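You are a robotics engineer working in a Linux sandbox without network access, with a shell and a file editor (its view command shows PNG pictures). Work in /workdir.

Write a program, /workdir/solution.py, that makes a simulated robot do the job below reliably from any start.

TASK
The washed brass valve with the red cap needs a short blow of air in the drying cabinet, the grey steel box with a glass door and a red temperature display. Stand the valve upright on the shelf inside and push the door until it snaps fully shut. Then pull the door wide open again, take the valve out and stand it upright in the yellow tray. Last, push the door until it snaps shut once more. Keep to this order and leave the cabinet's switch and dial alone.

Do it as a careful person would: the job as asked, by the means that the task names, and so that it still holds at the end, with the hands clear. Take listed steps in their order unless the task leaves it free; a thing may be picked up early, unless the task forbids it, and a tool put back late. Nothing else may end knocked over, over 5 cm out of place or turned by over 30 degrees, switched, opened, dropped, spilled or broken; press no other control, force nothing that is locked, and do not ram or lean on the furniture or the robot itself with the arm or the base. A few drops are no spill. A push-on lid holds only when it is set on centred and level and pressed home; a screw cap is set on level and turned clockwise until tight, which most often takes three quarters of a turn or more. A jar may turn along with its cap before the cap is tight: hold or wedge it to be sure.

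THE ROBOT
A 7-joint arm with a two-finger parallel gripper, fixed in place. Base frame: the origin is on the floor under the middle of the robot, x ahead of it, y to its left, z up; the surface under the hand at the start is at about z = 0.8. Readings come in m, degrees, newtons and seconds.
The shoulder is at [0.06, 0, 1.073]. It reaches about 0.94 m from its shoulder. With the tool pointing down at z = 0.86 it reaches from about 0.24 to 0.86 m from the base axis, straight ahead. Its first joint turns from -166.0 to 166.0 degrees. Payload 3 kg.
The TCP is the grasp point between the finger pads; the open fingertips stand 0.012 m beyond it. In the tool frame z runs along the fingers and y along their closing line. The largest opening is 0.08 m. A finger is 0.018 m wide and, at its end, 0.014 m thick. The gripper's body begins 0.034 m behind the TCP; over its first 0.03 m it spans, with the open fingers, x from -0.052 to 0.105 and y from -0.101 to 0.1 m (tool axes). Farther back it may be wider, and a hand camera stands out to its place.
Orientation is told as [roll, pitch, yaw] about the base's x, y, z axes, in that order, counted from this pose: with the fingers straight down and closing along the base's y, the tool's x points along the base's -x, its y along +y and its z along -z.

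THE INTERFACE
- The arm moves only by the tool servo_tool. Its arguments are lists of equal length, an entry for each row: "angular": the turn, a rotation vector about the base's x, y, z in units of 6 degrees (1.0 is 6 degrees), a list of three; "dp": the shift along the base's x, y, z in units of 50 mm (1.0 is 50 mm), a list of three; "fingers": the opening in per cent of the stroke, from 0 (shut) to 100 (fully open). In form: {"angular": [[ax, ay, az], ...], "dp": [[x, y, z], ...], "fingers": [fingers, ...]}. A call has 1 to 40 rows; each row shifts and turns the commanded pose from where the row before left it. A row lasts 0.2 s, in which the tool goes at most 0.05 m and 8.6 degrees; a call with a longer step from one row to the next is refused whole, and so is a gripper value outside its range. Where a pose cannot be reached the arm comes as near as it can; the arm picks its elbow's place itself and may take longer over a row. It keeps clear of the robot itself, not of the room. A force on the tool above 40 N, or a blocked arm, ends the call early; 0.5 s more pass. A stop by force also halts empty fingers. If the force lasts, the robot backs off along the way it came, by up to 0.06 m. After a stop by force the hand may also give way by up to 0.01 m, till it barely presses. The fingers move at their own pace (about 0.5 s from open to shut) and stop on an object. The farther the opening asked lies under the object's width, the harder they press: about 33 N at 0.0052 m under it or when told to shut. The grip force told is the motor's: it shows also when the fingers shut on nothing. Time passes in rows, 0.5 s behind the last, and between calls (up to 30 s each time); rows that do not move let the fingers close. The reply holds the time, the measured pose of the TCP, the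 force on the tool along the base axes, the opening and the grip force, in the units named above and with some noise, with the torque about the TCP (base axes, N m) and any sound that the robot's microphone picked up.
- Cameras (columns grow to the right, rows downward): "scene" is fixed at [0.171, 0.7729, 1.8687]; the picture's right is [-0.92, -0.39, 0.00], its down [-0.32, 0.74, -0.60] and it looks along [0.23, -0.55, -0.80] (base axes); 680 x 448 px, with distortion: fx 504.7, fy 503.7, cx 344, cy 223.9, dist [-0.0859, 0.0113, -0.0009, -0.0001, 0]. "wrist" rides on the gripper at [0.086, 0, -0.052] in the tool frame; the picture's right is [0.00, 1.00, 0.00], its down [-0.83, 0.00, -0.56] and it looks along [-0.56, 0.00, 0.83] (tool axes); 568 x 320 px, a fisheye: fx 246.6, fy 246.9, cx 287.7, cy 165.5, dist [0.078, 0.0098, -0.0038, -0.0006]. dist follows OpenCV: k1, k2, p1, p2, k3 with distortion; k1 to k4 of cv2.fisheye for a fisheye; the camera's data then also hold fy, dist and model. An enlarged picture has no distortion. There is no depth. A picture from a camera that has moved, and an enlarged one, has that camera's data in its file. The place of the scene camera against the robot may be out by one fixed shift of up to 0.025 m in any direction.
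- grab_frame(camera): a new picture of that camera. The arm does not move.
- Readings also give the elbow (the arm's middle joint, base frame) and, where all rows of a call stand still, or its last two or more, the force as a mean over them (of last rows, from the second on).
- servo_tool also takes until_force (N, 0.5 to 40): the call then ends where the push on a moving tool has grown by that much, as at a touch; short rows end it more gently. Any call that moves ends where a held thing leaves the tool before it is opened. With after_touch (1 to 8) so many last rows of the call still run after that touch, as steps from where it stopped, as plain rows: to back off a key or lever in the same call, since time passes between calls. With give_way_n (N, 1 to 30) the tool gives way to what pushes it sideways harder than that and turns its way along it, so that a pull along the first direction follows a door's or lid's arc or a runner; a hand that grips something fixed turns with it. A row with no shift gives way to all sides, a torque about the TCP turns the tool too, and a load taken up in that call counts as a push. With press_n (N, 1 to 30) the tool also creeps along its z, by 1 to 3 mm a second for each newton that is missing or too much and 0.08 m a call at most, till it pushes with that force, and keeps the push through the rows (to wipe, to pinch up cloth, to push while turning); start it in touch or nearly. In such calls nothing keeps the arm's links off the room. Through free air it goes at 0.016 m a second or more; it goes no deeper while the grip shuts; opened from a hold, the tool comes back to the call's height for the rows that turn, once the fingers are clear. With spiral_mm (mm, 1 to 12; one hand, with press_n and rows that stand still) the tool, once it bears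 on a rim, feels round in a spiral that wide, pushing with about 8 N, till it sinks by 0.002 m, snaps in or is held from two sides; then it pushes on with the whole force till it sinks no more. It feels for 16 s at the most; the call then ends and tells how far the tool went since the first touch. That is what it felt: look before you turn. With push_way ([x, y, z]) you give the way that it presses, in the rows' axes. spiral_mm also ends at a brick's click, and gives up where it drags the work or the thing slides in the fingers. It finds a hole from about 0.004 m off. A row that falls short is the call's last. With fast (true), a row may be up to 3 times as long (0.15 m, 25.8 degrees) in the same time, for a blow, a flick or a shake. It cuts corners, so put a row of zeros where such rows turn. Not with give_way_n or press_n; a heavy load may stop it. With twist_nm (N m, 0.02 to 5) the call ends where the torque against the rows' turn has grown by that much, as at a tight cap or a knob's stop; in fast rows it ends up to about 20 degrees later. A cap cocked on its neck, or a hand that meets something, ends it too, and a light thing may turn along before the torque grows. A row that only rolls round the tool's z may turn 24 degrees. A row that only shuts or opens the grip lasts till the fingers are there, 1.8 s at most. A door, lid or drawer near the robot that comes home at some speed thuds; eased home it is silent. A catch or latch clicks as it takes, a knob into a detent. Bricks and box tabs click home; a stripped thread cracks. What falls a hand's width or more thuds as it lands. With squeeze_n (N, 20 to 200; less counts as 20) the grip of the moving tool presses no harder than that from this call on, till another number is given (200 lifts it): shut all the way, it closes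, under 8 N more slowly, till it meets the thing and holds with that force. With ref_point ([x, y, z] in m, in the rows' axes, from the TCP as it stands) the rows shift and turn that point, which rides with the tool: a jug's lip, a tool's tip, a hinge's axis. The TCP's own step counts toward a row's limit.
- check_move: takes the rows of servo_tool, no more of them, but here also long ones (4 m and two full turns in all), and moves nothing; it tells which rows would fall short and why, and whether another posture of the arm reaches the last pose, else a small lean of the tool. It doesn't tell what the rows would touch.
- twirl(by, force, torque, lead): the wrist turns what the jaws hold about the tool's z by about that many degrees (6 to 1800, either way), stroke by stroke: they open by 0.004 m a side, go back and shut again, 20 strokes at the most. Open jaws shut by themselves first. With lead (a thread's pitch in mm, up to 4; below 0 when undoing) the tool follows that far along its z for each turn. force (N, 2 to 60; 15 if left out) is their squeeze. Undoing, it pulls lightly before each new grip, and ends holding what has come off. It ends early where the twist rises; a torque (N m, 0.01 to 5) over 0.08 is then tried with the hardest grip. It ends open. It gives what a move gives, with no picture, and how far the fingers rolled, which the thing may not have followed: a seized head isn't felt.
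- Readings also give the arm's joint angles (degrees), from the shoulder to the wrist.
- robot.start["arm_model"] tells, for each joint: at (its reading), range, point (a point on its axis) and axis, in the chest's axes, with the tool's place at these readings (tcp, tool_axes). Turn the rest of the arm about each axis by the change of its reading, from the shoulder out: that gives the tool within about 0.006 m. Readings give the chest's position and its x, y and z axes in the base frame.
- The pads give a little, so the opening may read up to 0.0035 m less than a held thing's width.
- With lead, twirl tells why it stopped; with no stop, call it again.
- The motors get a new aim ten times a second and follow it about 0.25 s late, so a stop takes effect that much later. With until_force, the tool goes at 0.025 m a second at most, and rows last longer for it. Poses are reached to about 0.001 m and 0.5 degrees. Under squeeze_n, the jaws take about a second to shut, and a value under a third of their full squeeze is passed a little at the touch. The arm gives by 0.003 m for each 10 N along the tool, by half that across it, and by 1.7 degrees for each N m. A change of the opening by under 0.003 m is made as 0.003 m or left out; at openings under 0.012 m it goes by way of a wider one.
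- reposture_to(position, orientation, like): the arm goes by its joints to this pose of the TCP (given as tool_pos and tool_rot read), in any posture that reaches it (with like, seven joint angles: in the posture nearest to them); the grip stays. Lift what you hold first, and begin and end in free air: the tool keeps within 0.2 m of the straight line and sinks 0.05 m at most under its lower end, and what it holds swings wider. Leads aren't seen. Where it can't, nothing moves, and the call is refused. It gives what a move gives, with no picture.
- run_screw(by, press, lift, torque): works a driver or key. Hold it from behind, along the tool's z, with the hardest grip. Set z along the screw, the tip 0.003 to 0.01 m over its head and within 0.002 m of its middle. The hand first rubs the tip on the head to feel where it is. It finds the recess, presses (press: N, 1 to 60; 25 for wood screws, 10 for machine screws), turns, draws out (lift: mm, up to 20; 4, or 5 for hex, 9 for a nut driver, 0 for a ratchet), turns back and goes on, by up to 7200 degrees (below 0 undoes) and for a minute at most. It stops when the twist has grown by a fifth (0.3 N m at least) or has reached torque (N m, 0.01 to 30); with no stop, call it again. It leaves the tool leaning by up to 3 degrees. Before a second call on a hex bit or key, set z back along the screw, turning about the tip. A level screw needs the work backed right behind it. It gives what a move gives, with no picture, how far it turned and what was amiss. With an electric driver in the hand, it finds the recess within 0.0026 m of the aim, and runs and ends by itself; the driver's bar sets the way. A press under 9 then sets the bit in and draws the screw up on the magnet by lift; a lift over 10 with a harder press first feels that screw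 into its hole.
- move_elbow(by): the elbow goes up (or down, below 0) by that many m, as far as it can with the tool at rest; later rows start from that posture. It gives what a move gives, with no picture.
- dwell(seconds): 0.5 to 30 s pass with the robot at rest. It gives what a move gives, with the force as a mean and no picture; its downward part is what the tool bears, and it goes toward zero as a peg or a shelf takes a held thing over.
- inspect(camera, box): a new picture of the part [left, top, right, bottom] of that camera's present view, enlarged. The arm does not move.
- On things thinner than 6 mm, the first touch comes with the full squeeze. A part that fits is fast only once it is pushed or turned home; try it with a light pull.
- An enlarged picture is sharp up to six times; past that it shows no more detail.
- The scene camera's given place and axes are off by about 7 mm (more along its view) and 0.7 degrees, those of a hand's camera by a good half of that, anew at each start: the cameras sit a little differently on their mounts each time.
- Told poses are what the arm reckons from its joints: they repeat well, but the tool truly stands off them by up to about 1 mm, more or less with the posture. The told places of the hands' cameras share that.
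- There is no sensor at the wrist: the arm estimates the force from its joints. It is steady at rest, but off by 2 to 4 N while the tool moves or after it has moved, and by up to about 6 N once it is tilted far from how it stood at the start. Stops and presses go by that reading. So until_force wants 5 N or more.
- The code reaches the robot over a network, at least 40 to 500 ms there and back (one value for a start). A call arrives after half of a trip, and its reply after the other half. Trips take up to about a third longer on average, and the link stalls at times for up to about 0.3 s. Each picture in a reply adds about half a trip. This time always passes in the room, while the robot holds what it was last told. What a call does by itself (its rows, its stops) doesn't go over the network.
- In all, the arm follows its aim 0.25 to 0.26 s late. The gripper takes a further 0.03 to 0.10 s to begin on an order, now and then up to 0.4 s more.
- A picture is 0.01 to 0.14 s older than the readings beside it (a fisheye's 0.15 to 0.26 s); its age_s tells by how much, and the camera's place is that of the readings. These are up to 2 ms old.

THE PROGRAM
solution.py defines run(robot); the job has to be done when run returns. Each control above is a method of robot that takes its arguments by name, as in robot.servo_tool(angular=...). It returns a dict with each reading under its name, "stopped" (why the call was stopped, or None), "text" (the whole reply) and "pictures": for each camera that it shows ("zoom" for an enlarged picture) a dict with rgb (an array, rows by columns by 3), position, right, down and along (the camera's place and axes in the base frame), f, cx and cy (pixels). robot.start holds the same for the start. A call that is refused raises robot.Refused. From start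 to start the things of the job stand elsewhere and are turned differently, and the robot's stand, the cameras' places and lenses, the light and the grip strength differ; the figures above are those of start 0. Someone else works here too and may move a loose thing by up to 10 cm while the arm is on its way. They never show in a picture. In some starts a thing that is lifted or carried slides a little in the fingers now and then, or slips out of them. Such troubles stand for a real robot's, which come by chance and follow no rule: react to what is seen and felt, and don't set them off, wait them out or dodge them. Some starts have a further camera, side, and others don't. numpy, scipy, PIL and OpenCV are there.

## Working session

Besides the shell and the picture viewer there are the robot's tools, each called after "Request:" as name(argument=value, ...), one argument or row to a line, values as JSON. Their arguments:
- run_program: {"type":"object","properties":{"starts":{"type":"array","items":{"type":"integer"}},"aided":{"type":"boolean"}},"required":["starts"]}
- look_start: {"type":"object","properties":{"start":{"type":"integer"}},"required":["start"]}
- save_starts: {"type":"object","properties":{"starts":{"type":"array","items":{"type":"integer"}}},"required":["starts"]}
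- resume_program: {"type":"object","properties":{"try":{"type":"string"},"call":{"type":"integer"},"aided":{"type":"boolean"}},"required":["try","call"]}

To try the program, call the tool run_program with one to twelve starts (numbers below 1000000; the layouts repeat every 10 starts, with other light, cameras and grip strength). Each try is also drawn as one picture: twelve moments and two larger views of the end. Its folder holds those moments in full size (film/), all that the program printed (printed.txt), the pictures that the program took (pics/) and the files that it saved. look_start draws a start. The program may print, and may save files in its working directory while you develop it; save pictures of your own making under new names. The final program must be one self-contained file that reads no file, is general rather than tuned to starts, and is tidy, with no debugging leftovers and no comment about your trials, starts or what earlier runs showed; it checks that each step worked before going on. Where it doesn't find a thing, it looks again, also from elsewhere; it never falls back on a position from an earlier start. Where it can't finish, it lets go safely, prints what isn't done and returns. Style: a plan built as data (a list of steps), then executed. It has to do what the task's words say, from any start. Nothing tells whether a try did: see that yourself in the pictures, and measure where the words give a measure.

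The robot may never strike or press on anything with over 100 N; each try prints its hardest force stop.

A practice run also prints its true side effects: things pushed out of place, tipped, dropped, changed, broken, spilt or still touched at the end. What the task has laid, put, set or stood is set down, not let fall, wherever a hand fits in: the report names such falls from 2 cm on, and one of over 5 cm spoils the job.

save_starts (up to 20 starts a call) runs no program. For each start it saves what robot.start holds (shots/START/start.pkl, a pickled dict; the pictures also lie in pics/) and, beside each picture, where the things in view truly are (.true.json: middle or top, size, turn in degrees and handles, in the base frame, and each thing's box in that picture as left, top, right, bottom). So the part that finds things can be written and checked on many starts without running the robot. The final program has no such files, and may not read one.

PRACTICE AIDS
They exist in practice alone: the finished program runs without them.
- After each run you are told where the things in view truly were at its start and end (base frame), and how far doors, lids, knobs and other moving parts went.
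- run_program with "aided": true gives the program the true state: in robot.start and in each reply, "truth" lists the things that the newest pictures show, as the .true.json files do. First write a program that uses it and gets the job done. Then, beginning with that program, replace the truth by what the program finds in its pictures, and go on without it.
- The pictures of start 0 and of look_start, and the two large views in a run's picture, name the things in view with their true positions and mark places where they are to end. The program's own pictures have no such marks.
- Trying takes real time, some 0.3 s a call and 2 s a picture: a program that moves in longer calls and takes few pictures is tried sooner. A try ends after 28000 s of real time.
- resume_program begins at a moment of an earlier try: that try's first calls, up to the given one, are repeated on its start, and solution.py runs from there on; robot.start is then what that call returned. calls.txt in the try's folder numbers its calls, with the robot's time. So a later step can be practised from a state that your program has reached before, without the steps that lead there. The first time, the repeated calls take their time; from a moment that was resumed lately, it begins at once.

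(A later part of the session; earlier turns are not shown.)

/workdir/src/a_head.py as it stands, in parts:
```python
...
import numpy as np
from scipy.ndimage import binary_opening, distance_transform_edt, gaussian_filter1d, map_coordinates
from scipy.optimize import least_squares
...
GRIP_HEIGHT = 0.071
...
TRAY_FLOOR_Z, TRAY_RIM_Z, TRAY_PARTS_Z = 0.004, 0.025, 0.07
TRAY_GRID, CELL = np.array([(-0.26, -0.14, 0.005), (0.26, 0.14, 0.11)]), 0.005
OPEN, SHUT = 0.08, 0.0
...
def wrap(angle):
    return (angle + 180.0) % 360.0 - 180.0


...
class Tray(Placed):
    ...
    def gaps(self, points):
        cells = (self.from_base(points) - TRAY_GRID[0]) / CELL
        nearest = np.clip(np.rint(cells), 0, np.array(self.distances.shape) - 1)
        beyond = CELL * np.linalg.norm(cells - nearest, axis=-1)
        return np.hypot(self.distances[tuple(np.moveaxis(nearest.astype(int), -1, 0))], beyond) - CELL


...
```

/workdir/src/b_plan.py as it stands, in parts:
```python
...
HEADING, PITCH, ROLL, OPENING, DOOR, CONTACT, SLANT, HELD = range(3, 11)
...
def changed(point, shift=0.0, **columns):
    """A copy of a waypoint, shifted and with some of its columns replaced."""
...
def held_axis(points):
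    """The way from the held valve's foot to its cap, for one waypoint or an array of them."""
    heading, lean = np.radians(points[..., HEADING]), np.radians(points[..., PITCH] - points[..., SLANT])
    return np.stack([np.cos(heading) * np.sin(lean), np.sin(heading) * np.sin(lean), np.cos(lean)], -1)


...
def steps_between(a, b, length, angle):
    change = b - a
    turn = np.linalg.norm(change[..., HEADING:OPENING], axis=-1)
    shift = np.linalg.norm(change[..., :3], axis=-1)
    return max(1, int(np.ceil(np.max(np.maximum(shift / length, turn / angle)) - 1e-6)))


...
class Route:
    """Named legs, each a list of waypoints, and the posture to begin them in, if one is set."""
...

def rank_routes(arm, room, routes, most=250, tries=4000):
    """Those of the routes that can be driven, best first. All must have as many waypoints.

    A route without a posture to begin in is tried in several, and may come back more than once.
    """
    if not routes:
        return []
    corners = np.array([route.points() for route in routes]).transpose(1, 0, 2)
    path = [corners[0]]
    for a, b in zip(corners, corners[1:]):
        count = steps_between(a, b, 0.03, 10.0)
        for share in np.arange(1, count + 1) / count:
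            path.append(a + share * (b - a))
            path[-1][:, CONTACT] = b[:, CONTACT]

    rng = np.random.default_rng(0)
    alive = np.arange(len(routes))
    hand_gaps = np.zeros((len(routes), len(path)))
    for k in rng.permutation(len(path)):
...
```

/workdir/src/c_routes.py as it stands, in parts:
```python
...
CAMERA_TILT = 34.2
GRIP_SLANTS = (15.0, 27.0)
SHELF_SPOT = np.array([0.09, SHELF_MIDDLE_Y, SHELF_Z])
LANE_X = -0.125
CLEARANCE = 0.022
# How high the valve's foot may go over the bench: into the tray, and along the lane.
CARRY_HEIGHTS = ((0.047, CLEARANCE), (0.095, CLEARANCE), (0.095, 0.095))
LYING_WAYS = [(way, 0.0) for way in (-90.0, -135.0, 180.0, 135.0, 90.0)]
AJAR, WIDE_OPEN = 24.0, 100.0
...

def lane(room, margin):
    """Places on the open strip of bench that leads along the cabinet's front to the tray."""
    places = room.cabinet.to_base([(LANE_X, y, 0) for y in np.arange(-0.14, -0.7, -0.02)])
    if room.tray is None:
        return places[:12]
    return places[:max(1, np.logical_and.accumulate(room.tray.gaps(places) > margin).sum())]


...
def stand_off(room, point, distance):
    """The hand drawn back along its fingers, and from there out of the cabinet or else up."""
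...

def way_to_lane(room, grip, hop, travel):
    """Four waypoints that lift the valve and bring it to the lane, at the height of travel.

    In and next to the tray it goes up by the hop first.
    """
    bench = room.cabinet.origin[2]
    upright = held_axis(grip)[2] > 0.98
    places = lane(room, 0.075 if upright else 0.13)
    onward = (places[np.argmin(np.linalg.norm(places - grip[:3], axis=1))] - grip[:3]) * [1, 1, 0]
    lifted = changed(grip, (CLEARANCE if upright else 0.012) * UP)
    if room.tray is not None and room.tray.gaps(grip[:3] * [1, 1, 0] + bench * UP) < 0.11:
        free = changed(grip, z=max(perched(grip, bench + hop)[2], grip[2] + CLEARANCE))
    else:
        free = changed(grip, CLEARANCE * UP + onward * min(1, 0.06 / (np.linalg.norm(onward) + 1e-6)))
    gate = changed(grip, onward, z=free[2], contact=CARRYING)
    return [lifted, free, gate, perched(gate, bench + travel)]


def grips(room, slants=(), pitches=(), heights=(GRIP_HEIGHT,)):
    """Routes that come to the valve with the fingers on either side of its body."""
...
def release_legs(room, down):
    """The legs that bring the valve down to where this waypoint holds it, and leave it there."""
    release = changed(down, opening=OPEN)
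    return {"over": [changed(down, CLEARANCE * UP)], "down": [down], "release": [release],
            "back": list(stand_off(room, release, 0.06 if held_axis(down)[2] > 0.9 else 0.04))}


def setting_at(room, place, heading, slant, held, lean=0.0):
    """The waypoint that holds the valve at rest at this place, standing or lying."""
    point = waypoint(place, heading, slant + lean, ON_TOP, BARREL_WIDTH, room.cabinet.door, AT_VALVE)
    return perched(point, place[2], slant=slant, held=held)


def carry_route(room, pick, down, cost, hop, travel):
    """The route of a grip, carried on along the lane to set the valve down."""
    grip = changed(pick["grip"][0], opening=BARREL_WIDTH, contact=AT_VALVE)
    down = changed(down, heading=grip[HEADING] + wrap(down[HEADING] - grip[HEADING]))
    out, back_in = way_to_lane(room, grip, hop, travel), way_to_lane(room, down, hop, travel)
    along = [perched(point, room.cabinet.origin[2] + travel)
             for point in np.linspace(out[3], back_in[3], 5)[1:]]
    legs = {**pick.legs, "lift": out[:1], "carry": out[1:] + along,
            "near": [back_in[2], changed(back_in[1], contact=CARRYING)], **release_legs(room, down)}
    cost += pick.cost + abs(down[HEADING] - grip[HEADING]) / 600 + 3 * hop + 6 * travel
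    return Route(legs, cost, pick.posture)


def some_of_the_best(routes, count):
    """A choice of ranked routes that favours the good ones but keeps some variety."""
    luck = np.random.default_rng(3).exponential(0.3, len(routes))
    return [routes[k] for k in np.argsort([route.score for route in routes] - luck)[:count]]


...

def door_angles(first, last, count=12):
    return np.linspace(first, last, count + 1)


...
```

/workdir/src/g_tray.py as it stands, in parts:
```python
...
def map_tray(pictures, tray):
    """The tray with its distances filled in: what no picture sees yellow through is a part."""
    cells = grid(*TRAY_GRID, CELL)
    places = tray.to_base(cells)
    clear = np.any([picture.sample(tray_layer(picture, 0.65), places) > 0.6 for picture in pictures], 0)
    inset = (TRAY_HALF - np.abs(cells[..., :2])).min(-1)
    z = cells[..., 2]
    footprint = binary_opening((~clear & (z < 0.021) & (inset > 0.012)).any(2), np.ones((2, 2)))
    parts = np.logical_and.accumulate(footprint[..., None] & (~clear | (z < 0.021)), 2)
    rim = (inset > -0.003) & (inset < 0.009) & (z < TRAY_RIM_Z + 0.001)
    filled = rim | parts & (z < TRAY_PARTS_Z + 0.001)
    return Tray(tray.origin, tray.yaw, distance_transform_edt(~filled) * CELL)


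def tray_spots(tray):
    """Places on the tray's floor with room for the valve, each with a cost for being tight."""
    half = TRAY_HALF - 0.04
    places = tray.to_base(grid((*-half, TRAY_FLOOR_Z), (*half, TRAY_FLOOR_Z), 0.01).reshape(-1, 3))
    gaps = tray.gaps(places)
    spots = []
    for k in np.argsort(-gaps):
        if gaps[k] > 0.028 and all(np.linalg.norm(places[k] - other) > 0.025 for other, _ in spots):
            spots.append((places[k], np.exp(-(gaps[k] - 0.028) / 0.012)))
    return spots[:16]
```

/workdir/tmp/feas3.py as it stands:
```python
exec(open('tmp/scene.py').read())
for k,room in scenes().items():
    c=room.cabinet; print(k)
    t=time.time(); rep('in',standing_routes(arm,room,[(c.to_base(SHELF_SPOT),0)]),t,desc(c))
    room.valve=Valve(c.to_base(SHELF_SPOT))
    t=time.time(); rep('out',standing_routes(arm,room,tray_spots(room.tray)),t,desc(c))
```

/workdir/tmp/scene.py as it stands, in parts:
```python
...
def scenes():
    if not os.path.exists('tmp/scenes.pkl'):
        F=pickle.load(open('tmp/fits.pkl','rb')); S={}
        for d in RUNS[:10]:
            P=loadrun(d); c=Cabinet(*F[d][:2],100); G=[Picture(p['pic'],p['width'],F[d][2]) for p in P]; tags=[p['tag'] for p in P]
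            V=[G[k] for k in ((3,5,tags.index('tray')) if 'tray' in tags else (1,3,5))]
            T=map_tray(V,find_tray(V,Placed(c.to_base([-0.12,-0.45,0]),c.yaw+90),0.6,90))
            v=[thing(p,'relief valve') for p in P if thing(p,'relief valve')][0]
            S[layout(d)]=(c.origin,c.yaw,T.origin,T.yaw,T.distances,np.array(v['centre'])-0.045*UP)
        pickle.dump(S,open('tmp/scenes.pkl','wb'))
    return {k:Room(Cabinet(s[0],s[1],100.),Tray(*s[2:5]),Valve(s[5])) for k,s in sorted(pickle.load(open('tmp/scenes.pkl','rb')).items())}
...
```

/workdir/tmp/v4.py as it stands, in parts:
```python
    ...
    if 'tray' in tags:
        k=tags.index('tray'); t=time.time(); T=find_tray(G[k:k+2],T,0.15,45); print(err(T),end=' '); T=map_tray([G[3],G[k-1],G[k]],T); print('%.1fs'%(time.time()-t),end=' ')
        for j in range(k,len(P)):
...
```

View /workdir/tmp/m.png

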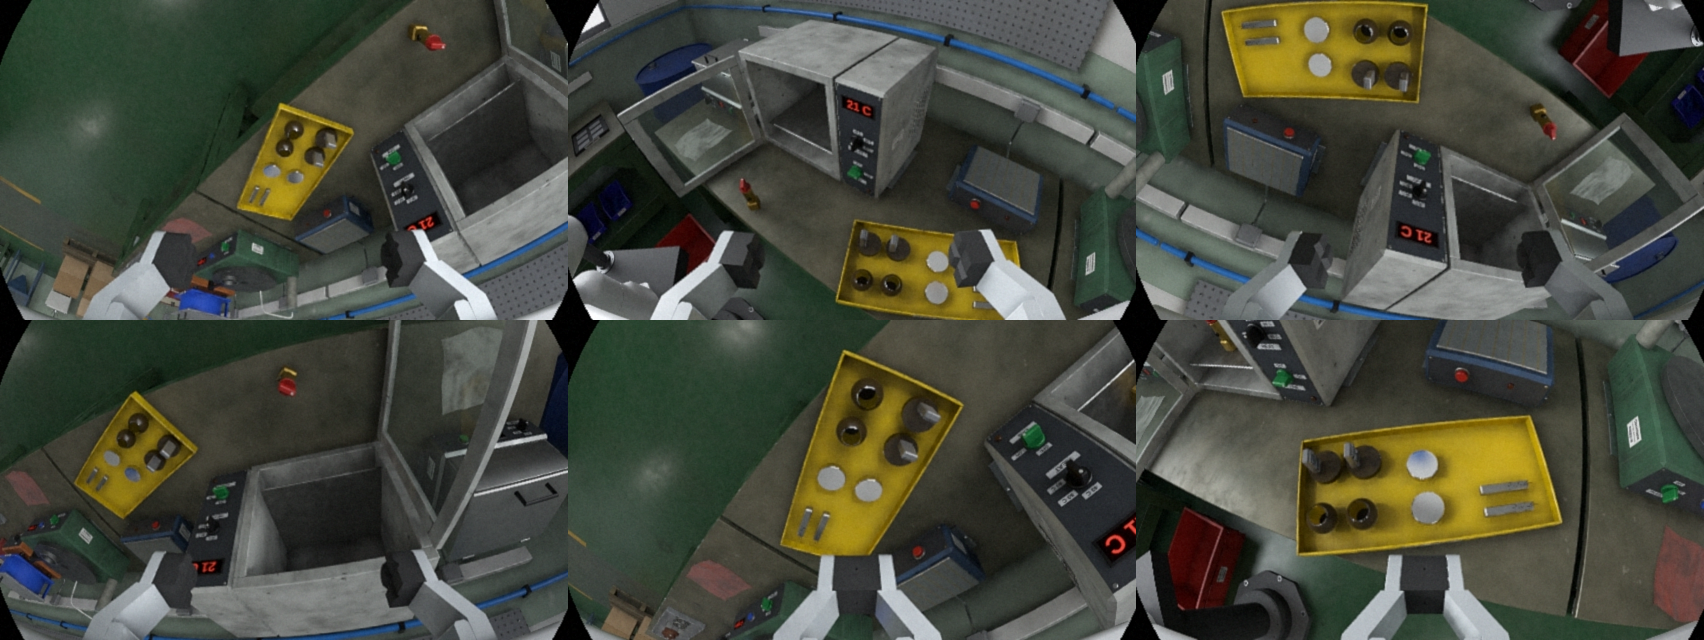

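```bash
cd /workdir && python - <<'E'
s=open('src/g_tray.py').read()
s=s.replace('''    rim = (inset > -0.003)''','''    # Over a flat part the views leave a cone; its top is where that begins to narrow.
    labels, count = label(footprint)
    for k in range(1, count + 1):
        areas = parts[labels == k].sum(0)
        if not areas[z[0, 0] > TRAY_PARTS_Z].any():
            parts[labels == k] &= areas > 0.75 * areas[0]
    rim = (inset > -0.003)''')
s=s.replace("gaps[k] > 0.028 and all(np.linalg.norm(places[k] - other) > 0.025","gaps[k] > 0.026 and all(np.linalg.norm(places[k] - other) > 0.02").replace("np.exp(-(gaps[k] - 0.028) / 0.012)","1.5 * np.exp(-(gaps[k] - 0.026) / 0.008)").replace("return spots[:16]","return spots[:30]")
open('src/g_tray.py','w').write(s)
s=open('src/a_head.py').read()
s=s.replace("from scipy.ndimage import binary_opening, distance_transform_edt, gaussian_filter1d, map_coordinates","from scipy.ndimage import (binary_opening, distance_transform_edt, gaussian_filter1d, label,\n                           map_coordinates)")
s=s.replace("beyond) - CELL\n","beyond) - CELL / 2\n")
open('src/a_head.py','w').write(s)

s=open('src/b_plan.py').read()
s=s.replace("def rank_routes(arm, room, routes, most=250, tries=4000):","def rank_routes(arm, room, routes, step=0.03, most=250, tries=4000):").replace("steps_between(a, b, 0.03, 10.0)","steps_between(a, b, step, 330 * step)")
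open('src/b_plan.py','w').write(s)

s=open('src/c_routes.py').read()
s=s.replace("GRIP_SLANTS = (15.0, 27.0)","GRIP_SLANTS = (15.0, 25.0, 33.0)")
a=s.index('# How high the valve'); b=s.index('LYING_WAYS')
s=s[:a]+'''# Ways to carry the valve: the lane's x, and how high over the bench the valve's foot goes,
# first into the tray and then along the lane.
CARRY_WAYS = [(x, *heights) for x in (-0.075, LANE_X, -0.16)
              for heights in ((0.047, CLEARANCE), (0.095, CLEARANCE), (0.095, 0.095))]
'''+s[b:]
s=s.replace("def lane(room, margin):","def lane(room, margin, x=LANE_X):").replace("[(LANE_X, y, 0) for y","[(x, y, 0) for y")
s=s.replace("def way_to_lane(room, grip, hop, travel):","def way_to_lane(room, grip, x, hop, travel):").replace("lane(room, 0.075 if upright else 0.13)","lane(room, 0.075 if upright else 0.13, x)")
s=s.replace("def carry_route(room, pick, down, cost, hop, travel):","def carry_route(room, pick, down, cost, way):")
s=s.replace("    out, back_in = way_to_lane(room, grip, hop, travel), way_to_lane(room, down, hop, travel)\n","    x, hop, travel = way\n    out, back_in = way_to_lane(room, grip, *way), way_to_lane(room, down, *way)\n")
s=s.replace("/ 600 + 3 * hop + 6 * travel","/ 600 + 2 * abs(x - LANE_X) + 3 * hop + 8 * travel")
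s=s.replace("release = changed(down, opening=OPEN)","release = changed(down, opening=RELEASE)").replace("stand_off(room, release, 0.06 if held_axis(down)[2] > 0.9 else 0.04)","stand_off(room, release, 0.05)")
s=s.replace("CLEARANCE = 0.022","CLEARANCE, RELEASE = 0.022, 0.06")
a=s.index('def some_of_the_best'); b=s.index('def door_angles')
s=s[:a]+'''def few_of_each(routes, count):
    """Ranked routes thinned to this many postures for each route and side of the wrist."""
    kinds = {}
    for route in routes:
        kinds.setdefault((id(route.legs), route.posture[6] > 0), []).append(route)
    return [route for kind in kinds.values() for route in kind[::max(1, len(kind) // (2 * count))][:count]]


def carry_routes(arm, room, pairs):
    """Ranked routes for the more promising of these (promise, grip, setting, cost)."""
    rng = np.random.default_rng(4)
    ways = rng.integers(len(CARRY_WAYS), size=1800)
    order = np.tile(np.arange(len(pairs)), 4)
    order = order[np.argsort([pairs[k][0] for k in order] - rng.gumbel(0, 0.5, len(order)))]
    routes = [carry_route(room, *pairs[k][1:], CARRY_WAYS[way]) for k, way in zip(order, ways)]
    return rank_routes(arm, room, rank_routes(arm, room, routes)[:80], step=0.01)


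def standing_routes(arm, room, spots):
    """Ranked routes that stand the valve on one of the spots, given as (place, cost)."""
    picks = few_of_each(rank_routes(arm, room, grips(room, GRIP_SLANTS)), 5)
    if not picks:
        return []
    headings = room.cabinet.yaw + np.arange(-180.0, 180, 12)
    ends = [Route(release_legs(room, setting_at(room, place, heading, slant, GRIP_HEIGHT)), cost)
            for (place, cost), heading, slant in product(spots, headings, GRIP_SLANTS)]
    ends = few_of_each(rank_routes(arm, room, ends, 0.015, 600, 7200), 1)
    return carry_routes(arm, room, [
        (pick.score + end.score + np.abs(pick.posture - end.posture)[[4, 6]].sum() / 80,
         pick, end["down"][0], end.cost)
        for pick, end in product(picks, ends) if abs(end["down"][0][SLANT] - pick["grip"][0][SLANT]) < 1])


def laying_routes(arm, room):
    """Ranked routes that take the fallen valve as they can and lay it down on the open lane."""
    picks = grips(room, pitches=(42.0, 52.0, 64.0, 78.0, 90.0, 105.0), heights=(0.02, 0.045, 0.071))
    picks = few_of_each(rank_routes(arm, room, picks, 0.015), 3)[:150]
    pairs = []
    for pick, place, (way, cost) in product(picks, lane(room, 0.16)[4:13:4], LYING_WAYS):
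        pitch, slant, held = pick["grip"][0][[PITCH, SLANT, HELD]]
        lean = 90.0 if pitch > slant else -90.0
        down = setting_at(room, place, room.cabinet.yaw + way + 90 - lean, slant, held, lean)
        turn = abs(wrap(down[HEADING] - pick["grip"][0][HEADING]))
        pairs.append((pick.score + cost + turn / 120, pick, down, cost))
    return carry_routes(arm, room, pairs)


'''+s[b:]
open('src/c_routes.py','w').write(s)
E
rm tmp/scenes.pkl; sed -i "s/((3,5,tags.index('tray')) if/((3,5,tags.index('tray'),tags.index('tray2')) if/" tmp/scene.py; python tmp/feas3.py;  sed -i 's/T=map_tray(\[G\[3\],G\[k-1\],G\[k\]\],T)/T=map_tray([G[3],G[k-1],G[k],G[k+1]],T)/' tmp/v4.py; python tmp/v4.py >/dev/null
```

```text
0
   in 80 4.3s score 1.50 gap 0.020 jr 12 grip h60 p25 held 0.071 | down h12 at [ 0.09  -0.18   0.157] | travel 0.021 hop 0.107 [ 87.  15. -79. 139.  79.  85.  36.]
   out 80 4.4s score 2.31 gap 0.012 jr 14 grip h12 p33 held 0.071 | down h-12 at [-0.077 -0.795  0.075] | travel 0.021 hop 0.094 [105.  28. -67. 125. 126.  33.  64.]
1
   in 80 5.7s score 0.89 gap 0.028 jr 32 grip h-36 p15 held 0.071 | down h-12 at [ 0.09  -0.18   0.157] | travel 0.020 hop 0.106 [ 35.   8. -10. 140. -68.  84. -31.]
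   out 75 4.8s score 1.67 gap 0.023 jr 14 grip h0 p25 held 0.071 | down h-48 at [-0.06  -0.775  0.075] | travel 0.020 hop 0.093 [ -13.    6.    7.  135. -116.   41.  -39.]
2
   in 80 4.8s score 1.40 gap 0.023 jr 14 grip h-36 p25 held 0.071 | down h-12 at [ 0.09  -0.18   0.157] | travel 0.020 hop 0.106 [  84.  -12.  -17.  158. -103.   55.  -38.]
   out 80 5.9s score 1.34 gap 0.023 jr 15 grip h-12 p25 held 0.071 | down h-72 at [-0.193 -0.668  0.075] | travel 0.020 hop 0.045 [  19.   15.   34.  125. -137.   32.  -38.]
3
   in 80 5.7s score 0.83 gap 0.028 jr 43 grip h-48 p15 held 0.071 | down h-12 at [ 0.09  -0.18   0.157] | travel 0.021 hop 0.107 [ 10.  15.   8. 130. -66.  91. -32.]
   out 80 6.4s score 1.02 gap 0.025 jr 34 grip h-12 p15 held 0.071 | down h-84 at [-0.201 -0.576  0.075] | travel 0.021 hop 0.046 [ -30.   24.   27.  119. -116.   62.  -41.]
4
   in 80 5.7s score 0.81 gap 0.028 jr 39 grip h-24 p15 held 0.071 | down h-12 at [ 0.09  -0.18   0.157] | travel 0.022 hop 0.108 [  5.  14.  22. 133. -79.  85. -33.]
   out 80 4.4s score 1.28 gap 0.023 jr 24 grip h-12 p25 held 0.071 | down h-96 at [-0.188 -0.6    0.075] | travel 0.022 hop 0.047 [ -4.  14.   8. 125. -95.  54. -47.]
5
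   in 80 4.2s score 1.11 gap 0.028 jr 28 grip h-60 p15 held 0.071 | down h-12 at [ 0.09  -0.18   0.157] | travel 0.020 hop 0.106 [ 57.   6.  -7. 142. -65.  87. -30.]
   out 80 3.9s score 1.76 gap 0.021 jr 14 grip h-12 p25 held 0.071 | down h-72 at [ 0.002 -0.899  0.075] | travel 0.020 hop 0.093 [  57.    2.  -16.  141. -104.   47.  -40.]
6
   in 80 3.6s score 1.48 gap 0.019 jr 13 grip h48 p25 held 0.071 | down h12 at [ 0.09  -0.18   0.157] | travel 0.022 hop 0.108 [ 76.  20. -79. 138.  84.  88.  37.]
   out 80 4.3s score 1.54 gap 0.012 jr 21 grip h12 p33 held 0.071 | down h0 at [-0.179 -0.668  0.075] | travel 0.022 hop 0.047 [-75. -27. 112. 126. 125.  33.  64.]
7
   in 28 3.6s score 2.01 gap 0.010 jr 13 grip h36 p33 held 0.071 | down h12 at [ 0.09  -0.18   0.157] | travel 0.021 hop 0.107 [122. -11. -59. 143. 141.  15.  21.]
   out 80 4.6s score 1.34 gap 0.023 jr 15 grip h-12 p25 held 0.071 | down h-72 at [-0.171 -0.567  0.075] | travel 0.021 hop 0.046 [  16.   16.   37.  125. -138.   32.  -39.]
8
   in 80 3.5s score 1.33 gap 0.023 jr 15 grip h-36 p25 held 0.071 | down h-12 at [ 0.09  -0.18   0.157] | travel 0.019 hop 0.105 [  63.   -1.  -10.  145. -113.   44.  -37.]
   out 80 3.6s score 2.07 gap 0.012 jr 14 grip h-12 p33 held 0.071 | down h-60 at [-0.086 -0.906  0.075] | travel 0.019 hop 0.092 [  40.   14.    9.  121. -124.   18.  -47.]
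9
   in 80 3.9s score 1.09 gap 0.028 jr 20 grip h-12 p15 held 0.071 | down h-12 at [ 0.09  -0.18   0.157] | travel 0.020 hop 0.106 [108.  -3. -30. 154. -83.  79. -29.]
   out 76 3.8s score 1.77 gap 0.026 jr 15 grip h-12 p15 held 0.071 | down h-72 at [-0.085 -0.903  0.075] | travel 0.020 hop 0.093 [  73.    7.  -29.  142. -111.   57.  -30.]
```

View /workdir/tmp/m.png

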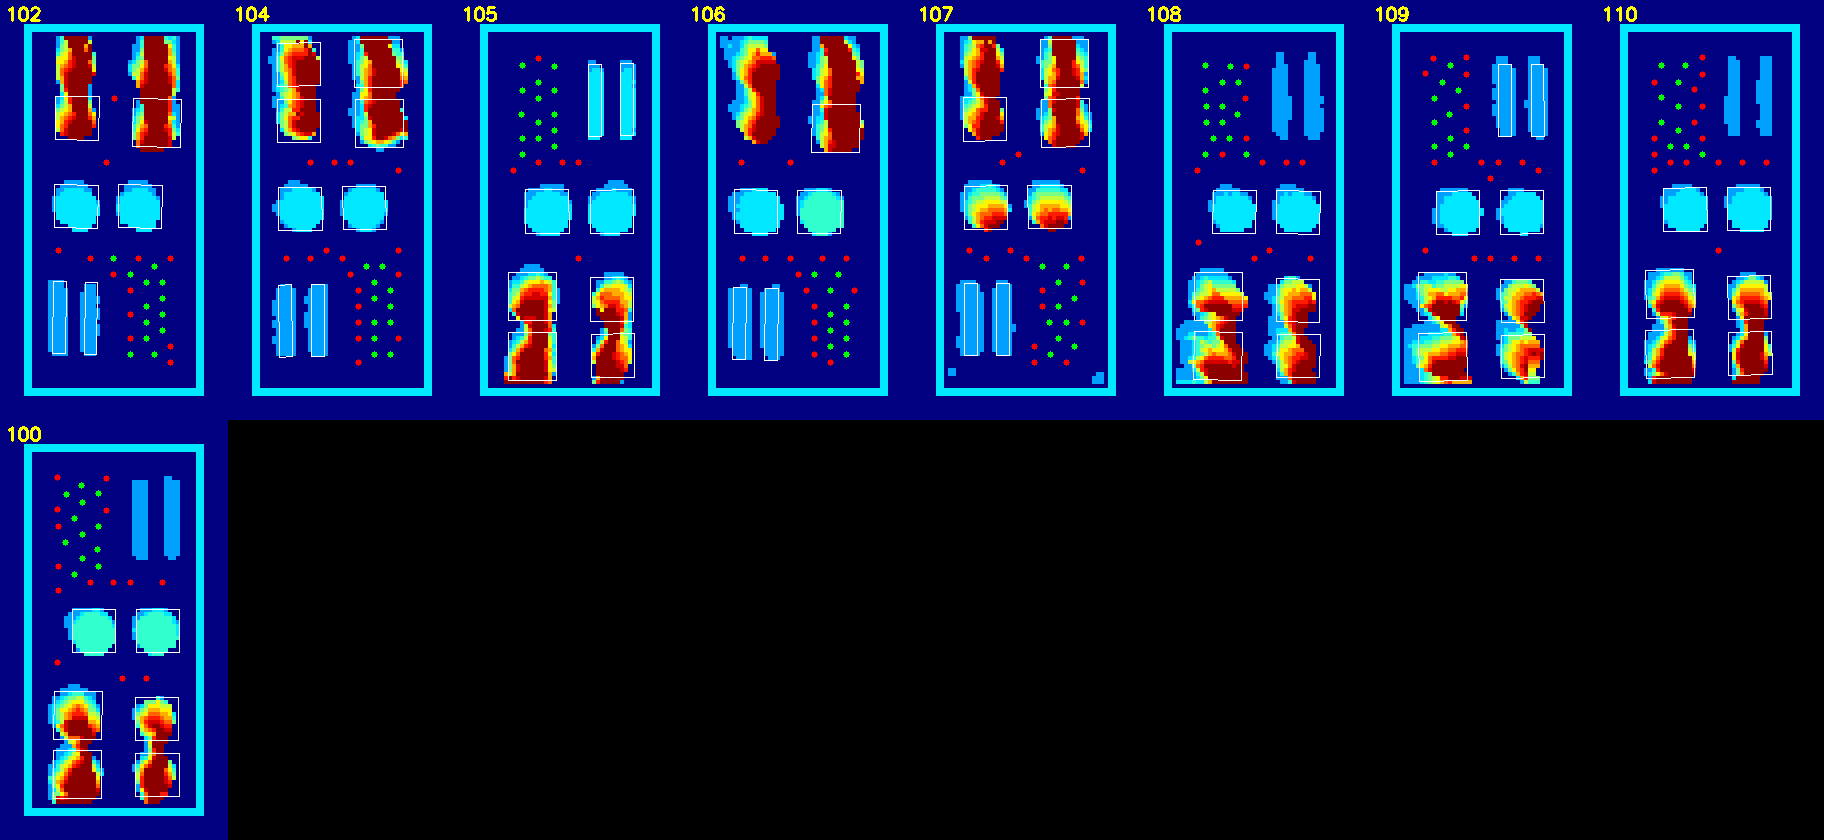

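```bash
cd /workdir && ls -la . src tmp | head -120 && cat src/a_head.py
```

```text
.:
total 72
drwxr-xr-x  8 agent agent  4096 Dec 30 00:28 .
drwxr-xr-x 22 root  root   4096 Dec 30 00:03 ..
drwxr-xr-x  2 agent agent  4096 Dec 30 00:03 pics
drwxr-xr-x 16 agent agent  4096 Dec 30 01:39 runs
drwxr-xr-x 22 agent agent  4096 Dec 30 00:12 shots
-rw-r--r--  1 agent agent 39634 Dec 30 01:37 solution.py
drwxr-xr-x  2 agent agent  4096 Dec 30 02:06 src
drwxr-xr-x  3 agent agent  4096 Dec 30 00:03 start0
drwxr-xr-x  2 agent agent  4096 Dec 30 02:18 tmp

src:
total 80
drwxr-xr-x 2 agent agent  4096 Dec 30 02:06 .
drwxr-xr-x 8 agent agent  4096 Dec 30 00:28 ..
-rw-r--r-- 1 agent agent  5395 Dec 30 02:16 a_head.py
-rw-r--r-- 1 agent agent 18567 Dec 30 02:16 b_plan.py
-rw-r--r-- 1 agent agent 11588 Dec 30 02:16 c_routes.py
-rw-r--r-- 1 agent agent  5092 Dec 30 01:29 d_hand.py
-rw-r--r-- 1 agent agent 11812 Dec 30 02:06 e_see.py
-rw-r--r-- 1 agent agent  7309 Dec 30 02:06 f_valve.py
-rw-r--r-- 1 agent agent  3300 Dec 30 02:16 g_tray.py

tmp:
total 17900
drwxr-xr-x 2 agent agent     4096 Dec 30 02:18 .
drwxr-xr-x 8 agent agent     4096 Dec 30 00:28 ..
-rw-r--r-- 1 agent agent  2670208 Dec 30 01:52 a.png
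-rw-r--r-- 1 agent agent     3584 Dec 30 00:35 aided1.py
-rw-r--r-- 1 agent agent     6341 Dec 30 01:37 aided2.py
-rw-r--r-- 1 agent agent  2406239 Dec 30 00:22 b.png
-rw-r--r-- 1 agent agent     3354 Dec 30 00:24 ba.py
-rw-r--r-- 1 agent agent  2433317 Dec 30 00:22 c.png
-rw-r--r-- 1 agent agent     1915 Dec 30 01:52 col.py
-rw-r--r-- 1 agent agent      772 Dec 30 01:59 crop.py
-rw-r--r-- 1 agent agent      933 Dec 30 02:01 crop2.py
-rw-r--r-- 1 agent agent     1097 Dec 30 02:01 crop3.py
-rw-r--r-- 1 agent agent      382 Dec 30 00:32 d2.py
-rw-r--r-- 1 agent agent      363 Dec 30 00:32 d3.py
-rw-r--r-- 1 agent agent      896 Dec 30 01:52 data.py
-rw-r--r-- 1 agent agent     1306 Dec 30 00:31 diag.py
-rw-r--r-- 1 agent agent     2406 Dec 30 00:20 explib.py
-rw-r--r-- 1 agent agent     2062 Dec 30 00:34 feas.py
-rw-r--r-- 1 agent agent     1031 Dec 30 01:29 feas2.py
-rw-r--r-- 1 agent agent      320 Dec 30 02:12 feas3.py
-rw-r--r-- 1 agent agent     2036 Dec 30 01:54 fits.pkl
-rw-r--r-- 1 agent agent      606 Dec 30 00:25 k2.py
-rw-r--r-- 1 agent agent     1587 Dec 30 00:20 kin.py
-rw-r--r-- 1 agent agent   138086 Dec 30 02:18 m.png
-rw-r--r-- 1 agent agent     1329 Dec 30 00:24 m2.py
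-rw-r--r-- 1 agent agent     1123 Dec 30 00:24 m3.py
-rw-r--r-- 1 agent agent      680 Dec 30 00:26 m4.py
-rw-r--r-- 1 agent agent      698 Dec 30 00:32 m5.py
-rw-r--r-- 1 agent agent      678 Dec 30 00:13 mont.py
-rw-r--r-- 1 agent agent     2352 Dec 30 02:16 scene.py
-rw-r--r-- 1 agent agent 10536277 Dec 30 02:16 scenes.pkl
-rw-r--r-- 1 agent agent      721 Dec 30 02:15 t.py
-rw-r--r-- 1 agent agent     1345 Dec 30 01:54 v1.py
-rw-r--r-- 1 agent agent     1361 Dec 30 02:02 v2.py
-rw-r--r-- 1 agent agent     1591 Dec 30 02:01 v3.py
-rw-r--r-- 1 agent agent     1968 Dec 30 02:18 v4.py
-rw-r--r-- 1 agent agent      176 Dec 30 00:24 x5.npy
"""Dry the brass valve in the drying cabinet and stand it in the yellow tray.

The wrist camera finds the cabinet, its door, the valve and the tray. For each step a
family of routes is played through on a model of the arm and the room, and the one with
the most room to spare is driven. The job itself is the list PLAN at the end of the file.

Lengths are in metres and angles in degrees. The cabinet frame has its origin on the bench
under the door's hinge, x into the cabinet, y to the left of it and z up.
"""
from dataclasses import dataclass, field
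from itertools import combinations, product

import cv2
import numpy as np
from scipy.ndimage import (binary_opening, distance_transform_edt, gaussian_filter1d, label,
                           map_coordinates)
from scipy.optimize import least_squares
from scipy.sparse.csgraph import dijkstra
from scipy.spatial.transform import Rotation

UP = np.array([0.0, 0.0, 1.0])
BENCH_Z = 0.8                # rough height of the bench, refined from the pictures
TRAVEL_Z = 1.33              # the hand changes posture at this height, over everything

# The cabinet, in its own frame; boxes are (x0, x1, y0, y1, z0, z1).
FRONT_X = 0.017
SHELF_Z = 0.086
SHELF_MIDDLE_Y = -0.18
BENCH_EDGE_X = -0.263
CABINET_BOXES = np.array([
    (FRONT_X, 0.32, -0.025, 0.0, 0.0, 0.36),        # left wall
    (0.015, 0.32, -0.49, -0.335, 0.0, 0.36),        # right wall and control panel
    (FRONT_X, 0.32, -0.36, 0.0, 0.335, 0.36),       # roof
    (0.28, 0.32, -0.36, 0.0, 0.0, 0.36),            # back wall
    (-0.022, FRONT_X, -0.455, -0.397, 0.07, 0.24),  # switch and dial, with a margin
])
FLOOR_BOXES = np.array([
    (BENCH_EDGE_X, 0.6, -2.0, 2.0, -0.15, 0.0),     # bench
    (FRONT_X, 0.32, -0.36, 0.0, 0.0, 0.026),        # sill
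    (0.037, 0.32, -0.36, 0.0, 0.0, SHELF_Z),        # shelf
])
NEIGHBOUR_BOXES = np.array([
    (0.0, 0.6, 0.08, 1.0, 0.0, 0.3),                # the back of the bench holds other gear
    (0.14, 0.6, -1.05, -0.49, 0.0, 0.12),
    (0.0, 0.6, -2.0, -1.05, 0.0, 0.3),
])

# The door, in a frame that turns with it: along from the hinge, outward, up.
DOOR_INSIDE, DOOR_TOP = -0.016, 0.355
HANDLE_ALONG, HANDLE_OUT = 0.338, 0.039
DOOR_BOXES = np.array([
    (0.0, 0.36, DOOR_INSIDE, 0.0, 0.007, DOOR_TOP),
    (0.332, 0.344, 0.0, 0.044, 0.12, 0.24),         # handle
])

# The valve, measured from its foot.
VALVE_HEIGHT = 0.116
CAP_HEIGHT, CAP_RADIUS = 0.1, 0.017
BARREL_WIDTH = 0.03
GRIP_HEIGHT = 0.071

# The tray, and the corners of the grid that holds what lies in it.
TRAY_HALF = np.array([0.23, 0.11])
TRAY_FLOOR_Z, TRAY_RIM_Z, TRAY_PARTS_Z = 0.004, 0.025, 0.07
TRAY_GRID, CELL = np.array([(-0.26, -0.14, 0.005), (0.26, 0.14, 0.11)]), 0.005

OPEN, SHUT = 0.08, 0.0
# The hand's camera in the tool frame: its place, and its right, down and along as columns.
CAMERA_PLACE = np.array([0.086, 0.0, -0.052])
CAMERA_AXES = np.array([[0.0, -0.826, -0.563], [1.0, 0.0, 0.0], [0.0, -0.563, 0.826]])


class Trouble(Exception):
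    """A step did not work out."""


def about_z(angle):
    c, s = np.cos(np.radians(angle)), np.sin(np.radians(angle))
    return np.array([[c, -s, 0.0], [s, c, 0.0], [0.0, 0.0, 1.0]])


def level(heading):
    """The level unit vector with this heading."""
    return about_z(heading)[:, 0]


def unit(vectors):
    return vectors / (np.linalg.norm(vectors, axis=-1, keepdims=True) + 1e-12)


def heading_of(vector):
    return np.degrees(np.arctan2(vector[1], vector[0]))


def wrap(angle):
    return (angle + 180.0) % 360.0 - 180.0


def frame_along(z, across):
    """Axes, as columns, with this z and with x as near as can be to the other vector."""
    y = unit(np.cross(z, across))
    return np.array([np.cross(y, z), y, z]).T


@dataclass
class Valve:
    """Where the valve is: the middle of its foot and the way from there to its cap."""
    foot: np.ndarray
    axis: np.ndarray = field(default_factory=UP.copy)

    def at(self, height):
        return self.foot + height * self.axis

    @property
    def lean(self):
        return np.degrees(np.arccos(min(self.axis[2], 1.0)))


@dataclass
class Placed:
    """A level frame on the bench."""
    origin: np.ndarray
    yaw: float

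    def to_base(self, points):
        return np.asarray(points, float) @ about_z(self.yaw).T + self.origin

    def from_base(self, points):
        return (np.asarray(points, float) - self.origin) @ about_z(self.yaw)


@dataclass
class Tray(Placed):
    """The tray, with the distance from each cell in and around it to its rim and its parts."""
    distances: np.ndarray = None

    def gaps(self, points):
        cells = (self.from_base(points) - TRAY_GRID[0]) / CELL
        nearest = np.clip(np.rint(cells), 0, np.array(self.distances.shape) - 1)
        beyond = CELL * np.linalg.norm(cells - nearest, axis=-1)
        return np.hypot(self.distances[tuple(np.moveaxis(nearest.astype(int), -1, 0))], beyond) - CELL / 2


@dataclass
class Cabinet(Placed):
    """Where the cabinet stands in the base frame, and how far its door is open."""
    door: float = 0.0

    def on_door(self, points, door):
        """Base-frame places of (along, outward, up) points with the door at this angle."""
        c, s = np.cos(np.radians(door)), np.sin(np.radians(door))
        axes = np.array([[-s, -c, 0.0], [-c, s, 0.0], [0.0, 0.0, 1.0]])
        return self.to_base(np.asarray(points, float) @ axes)
```

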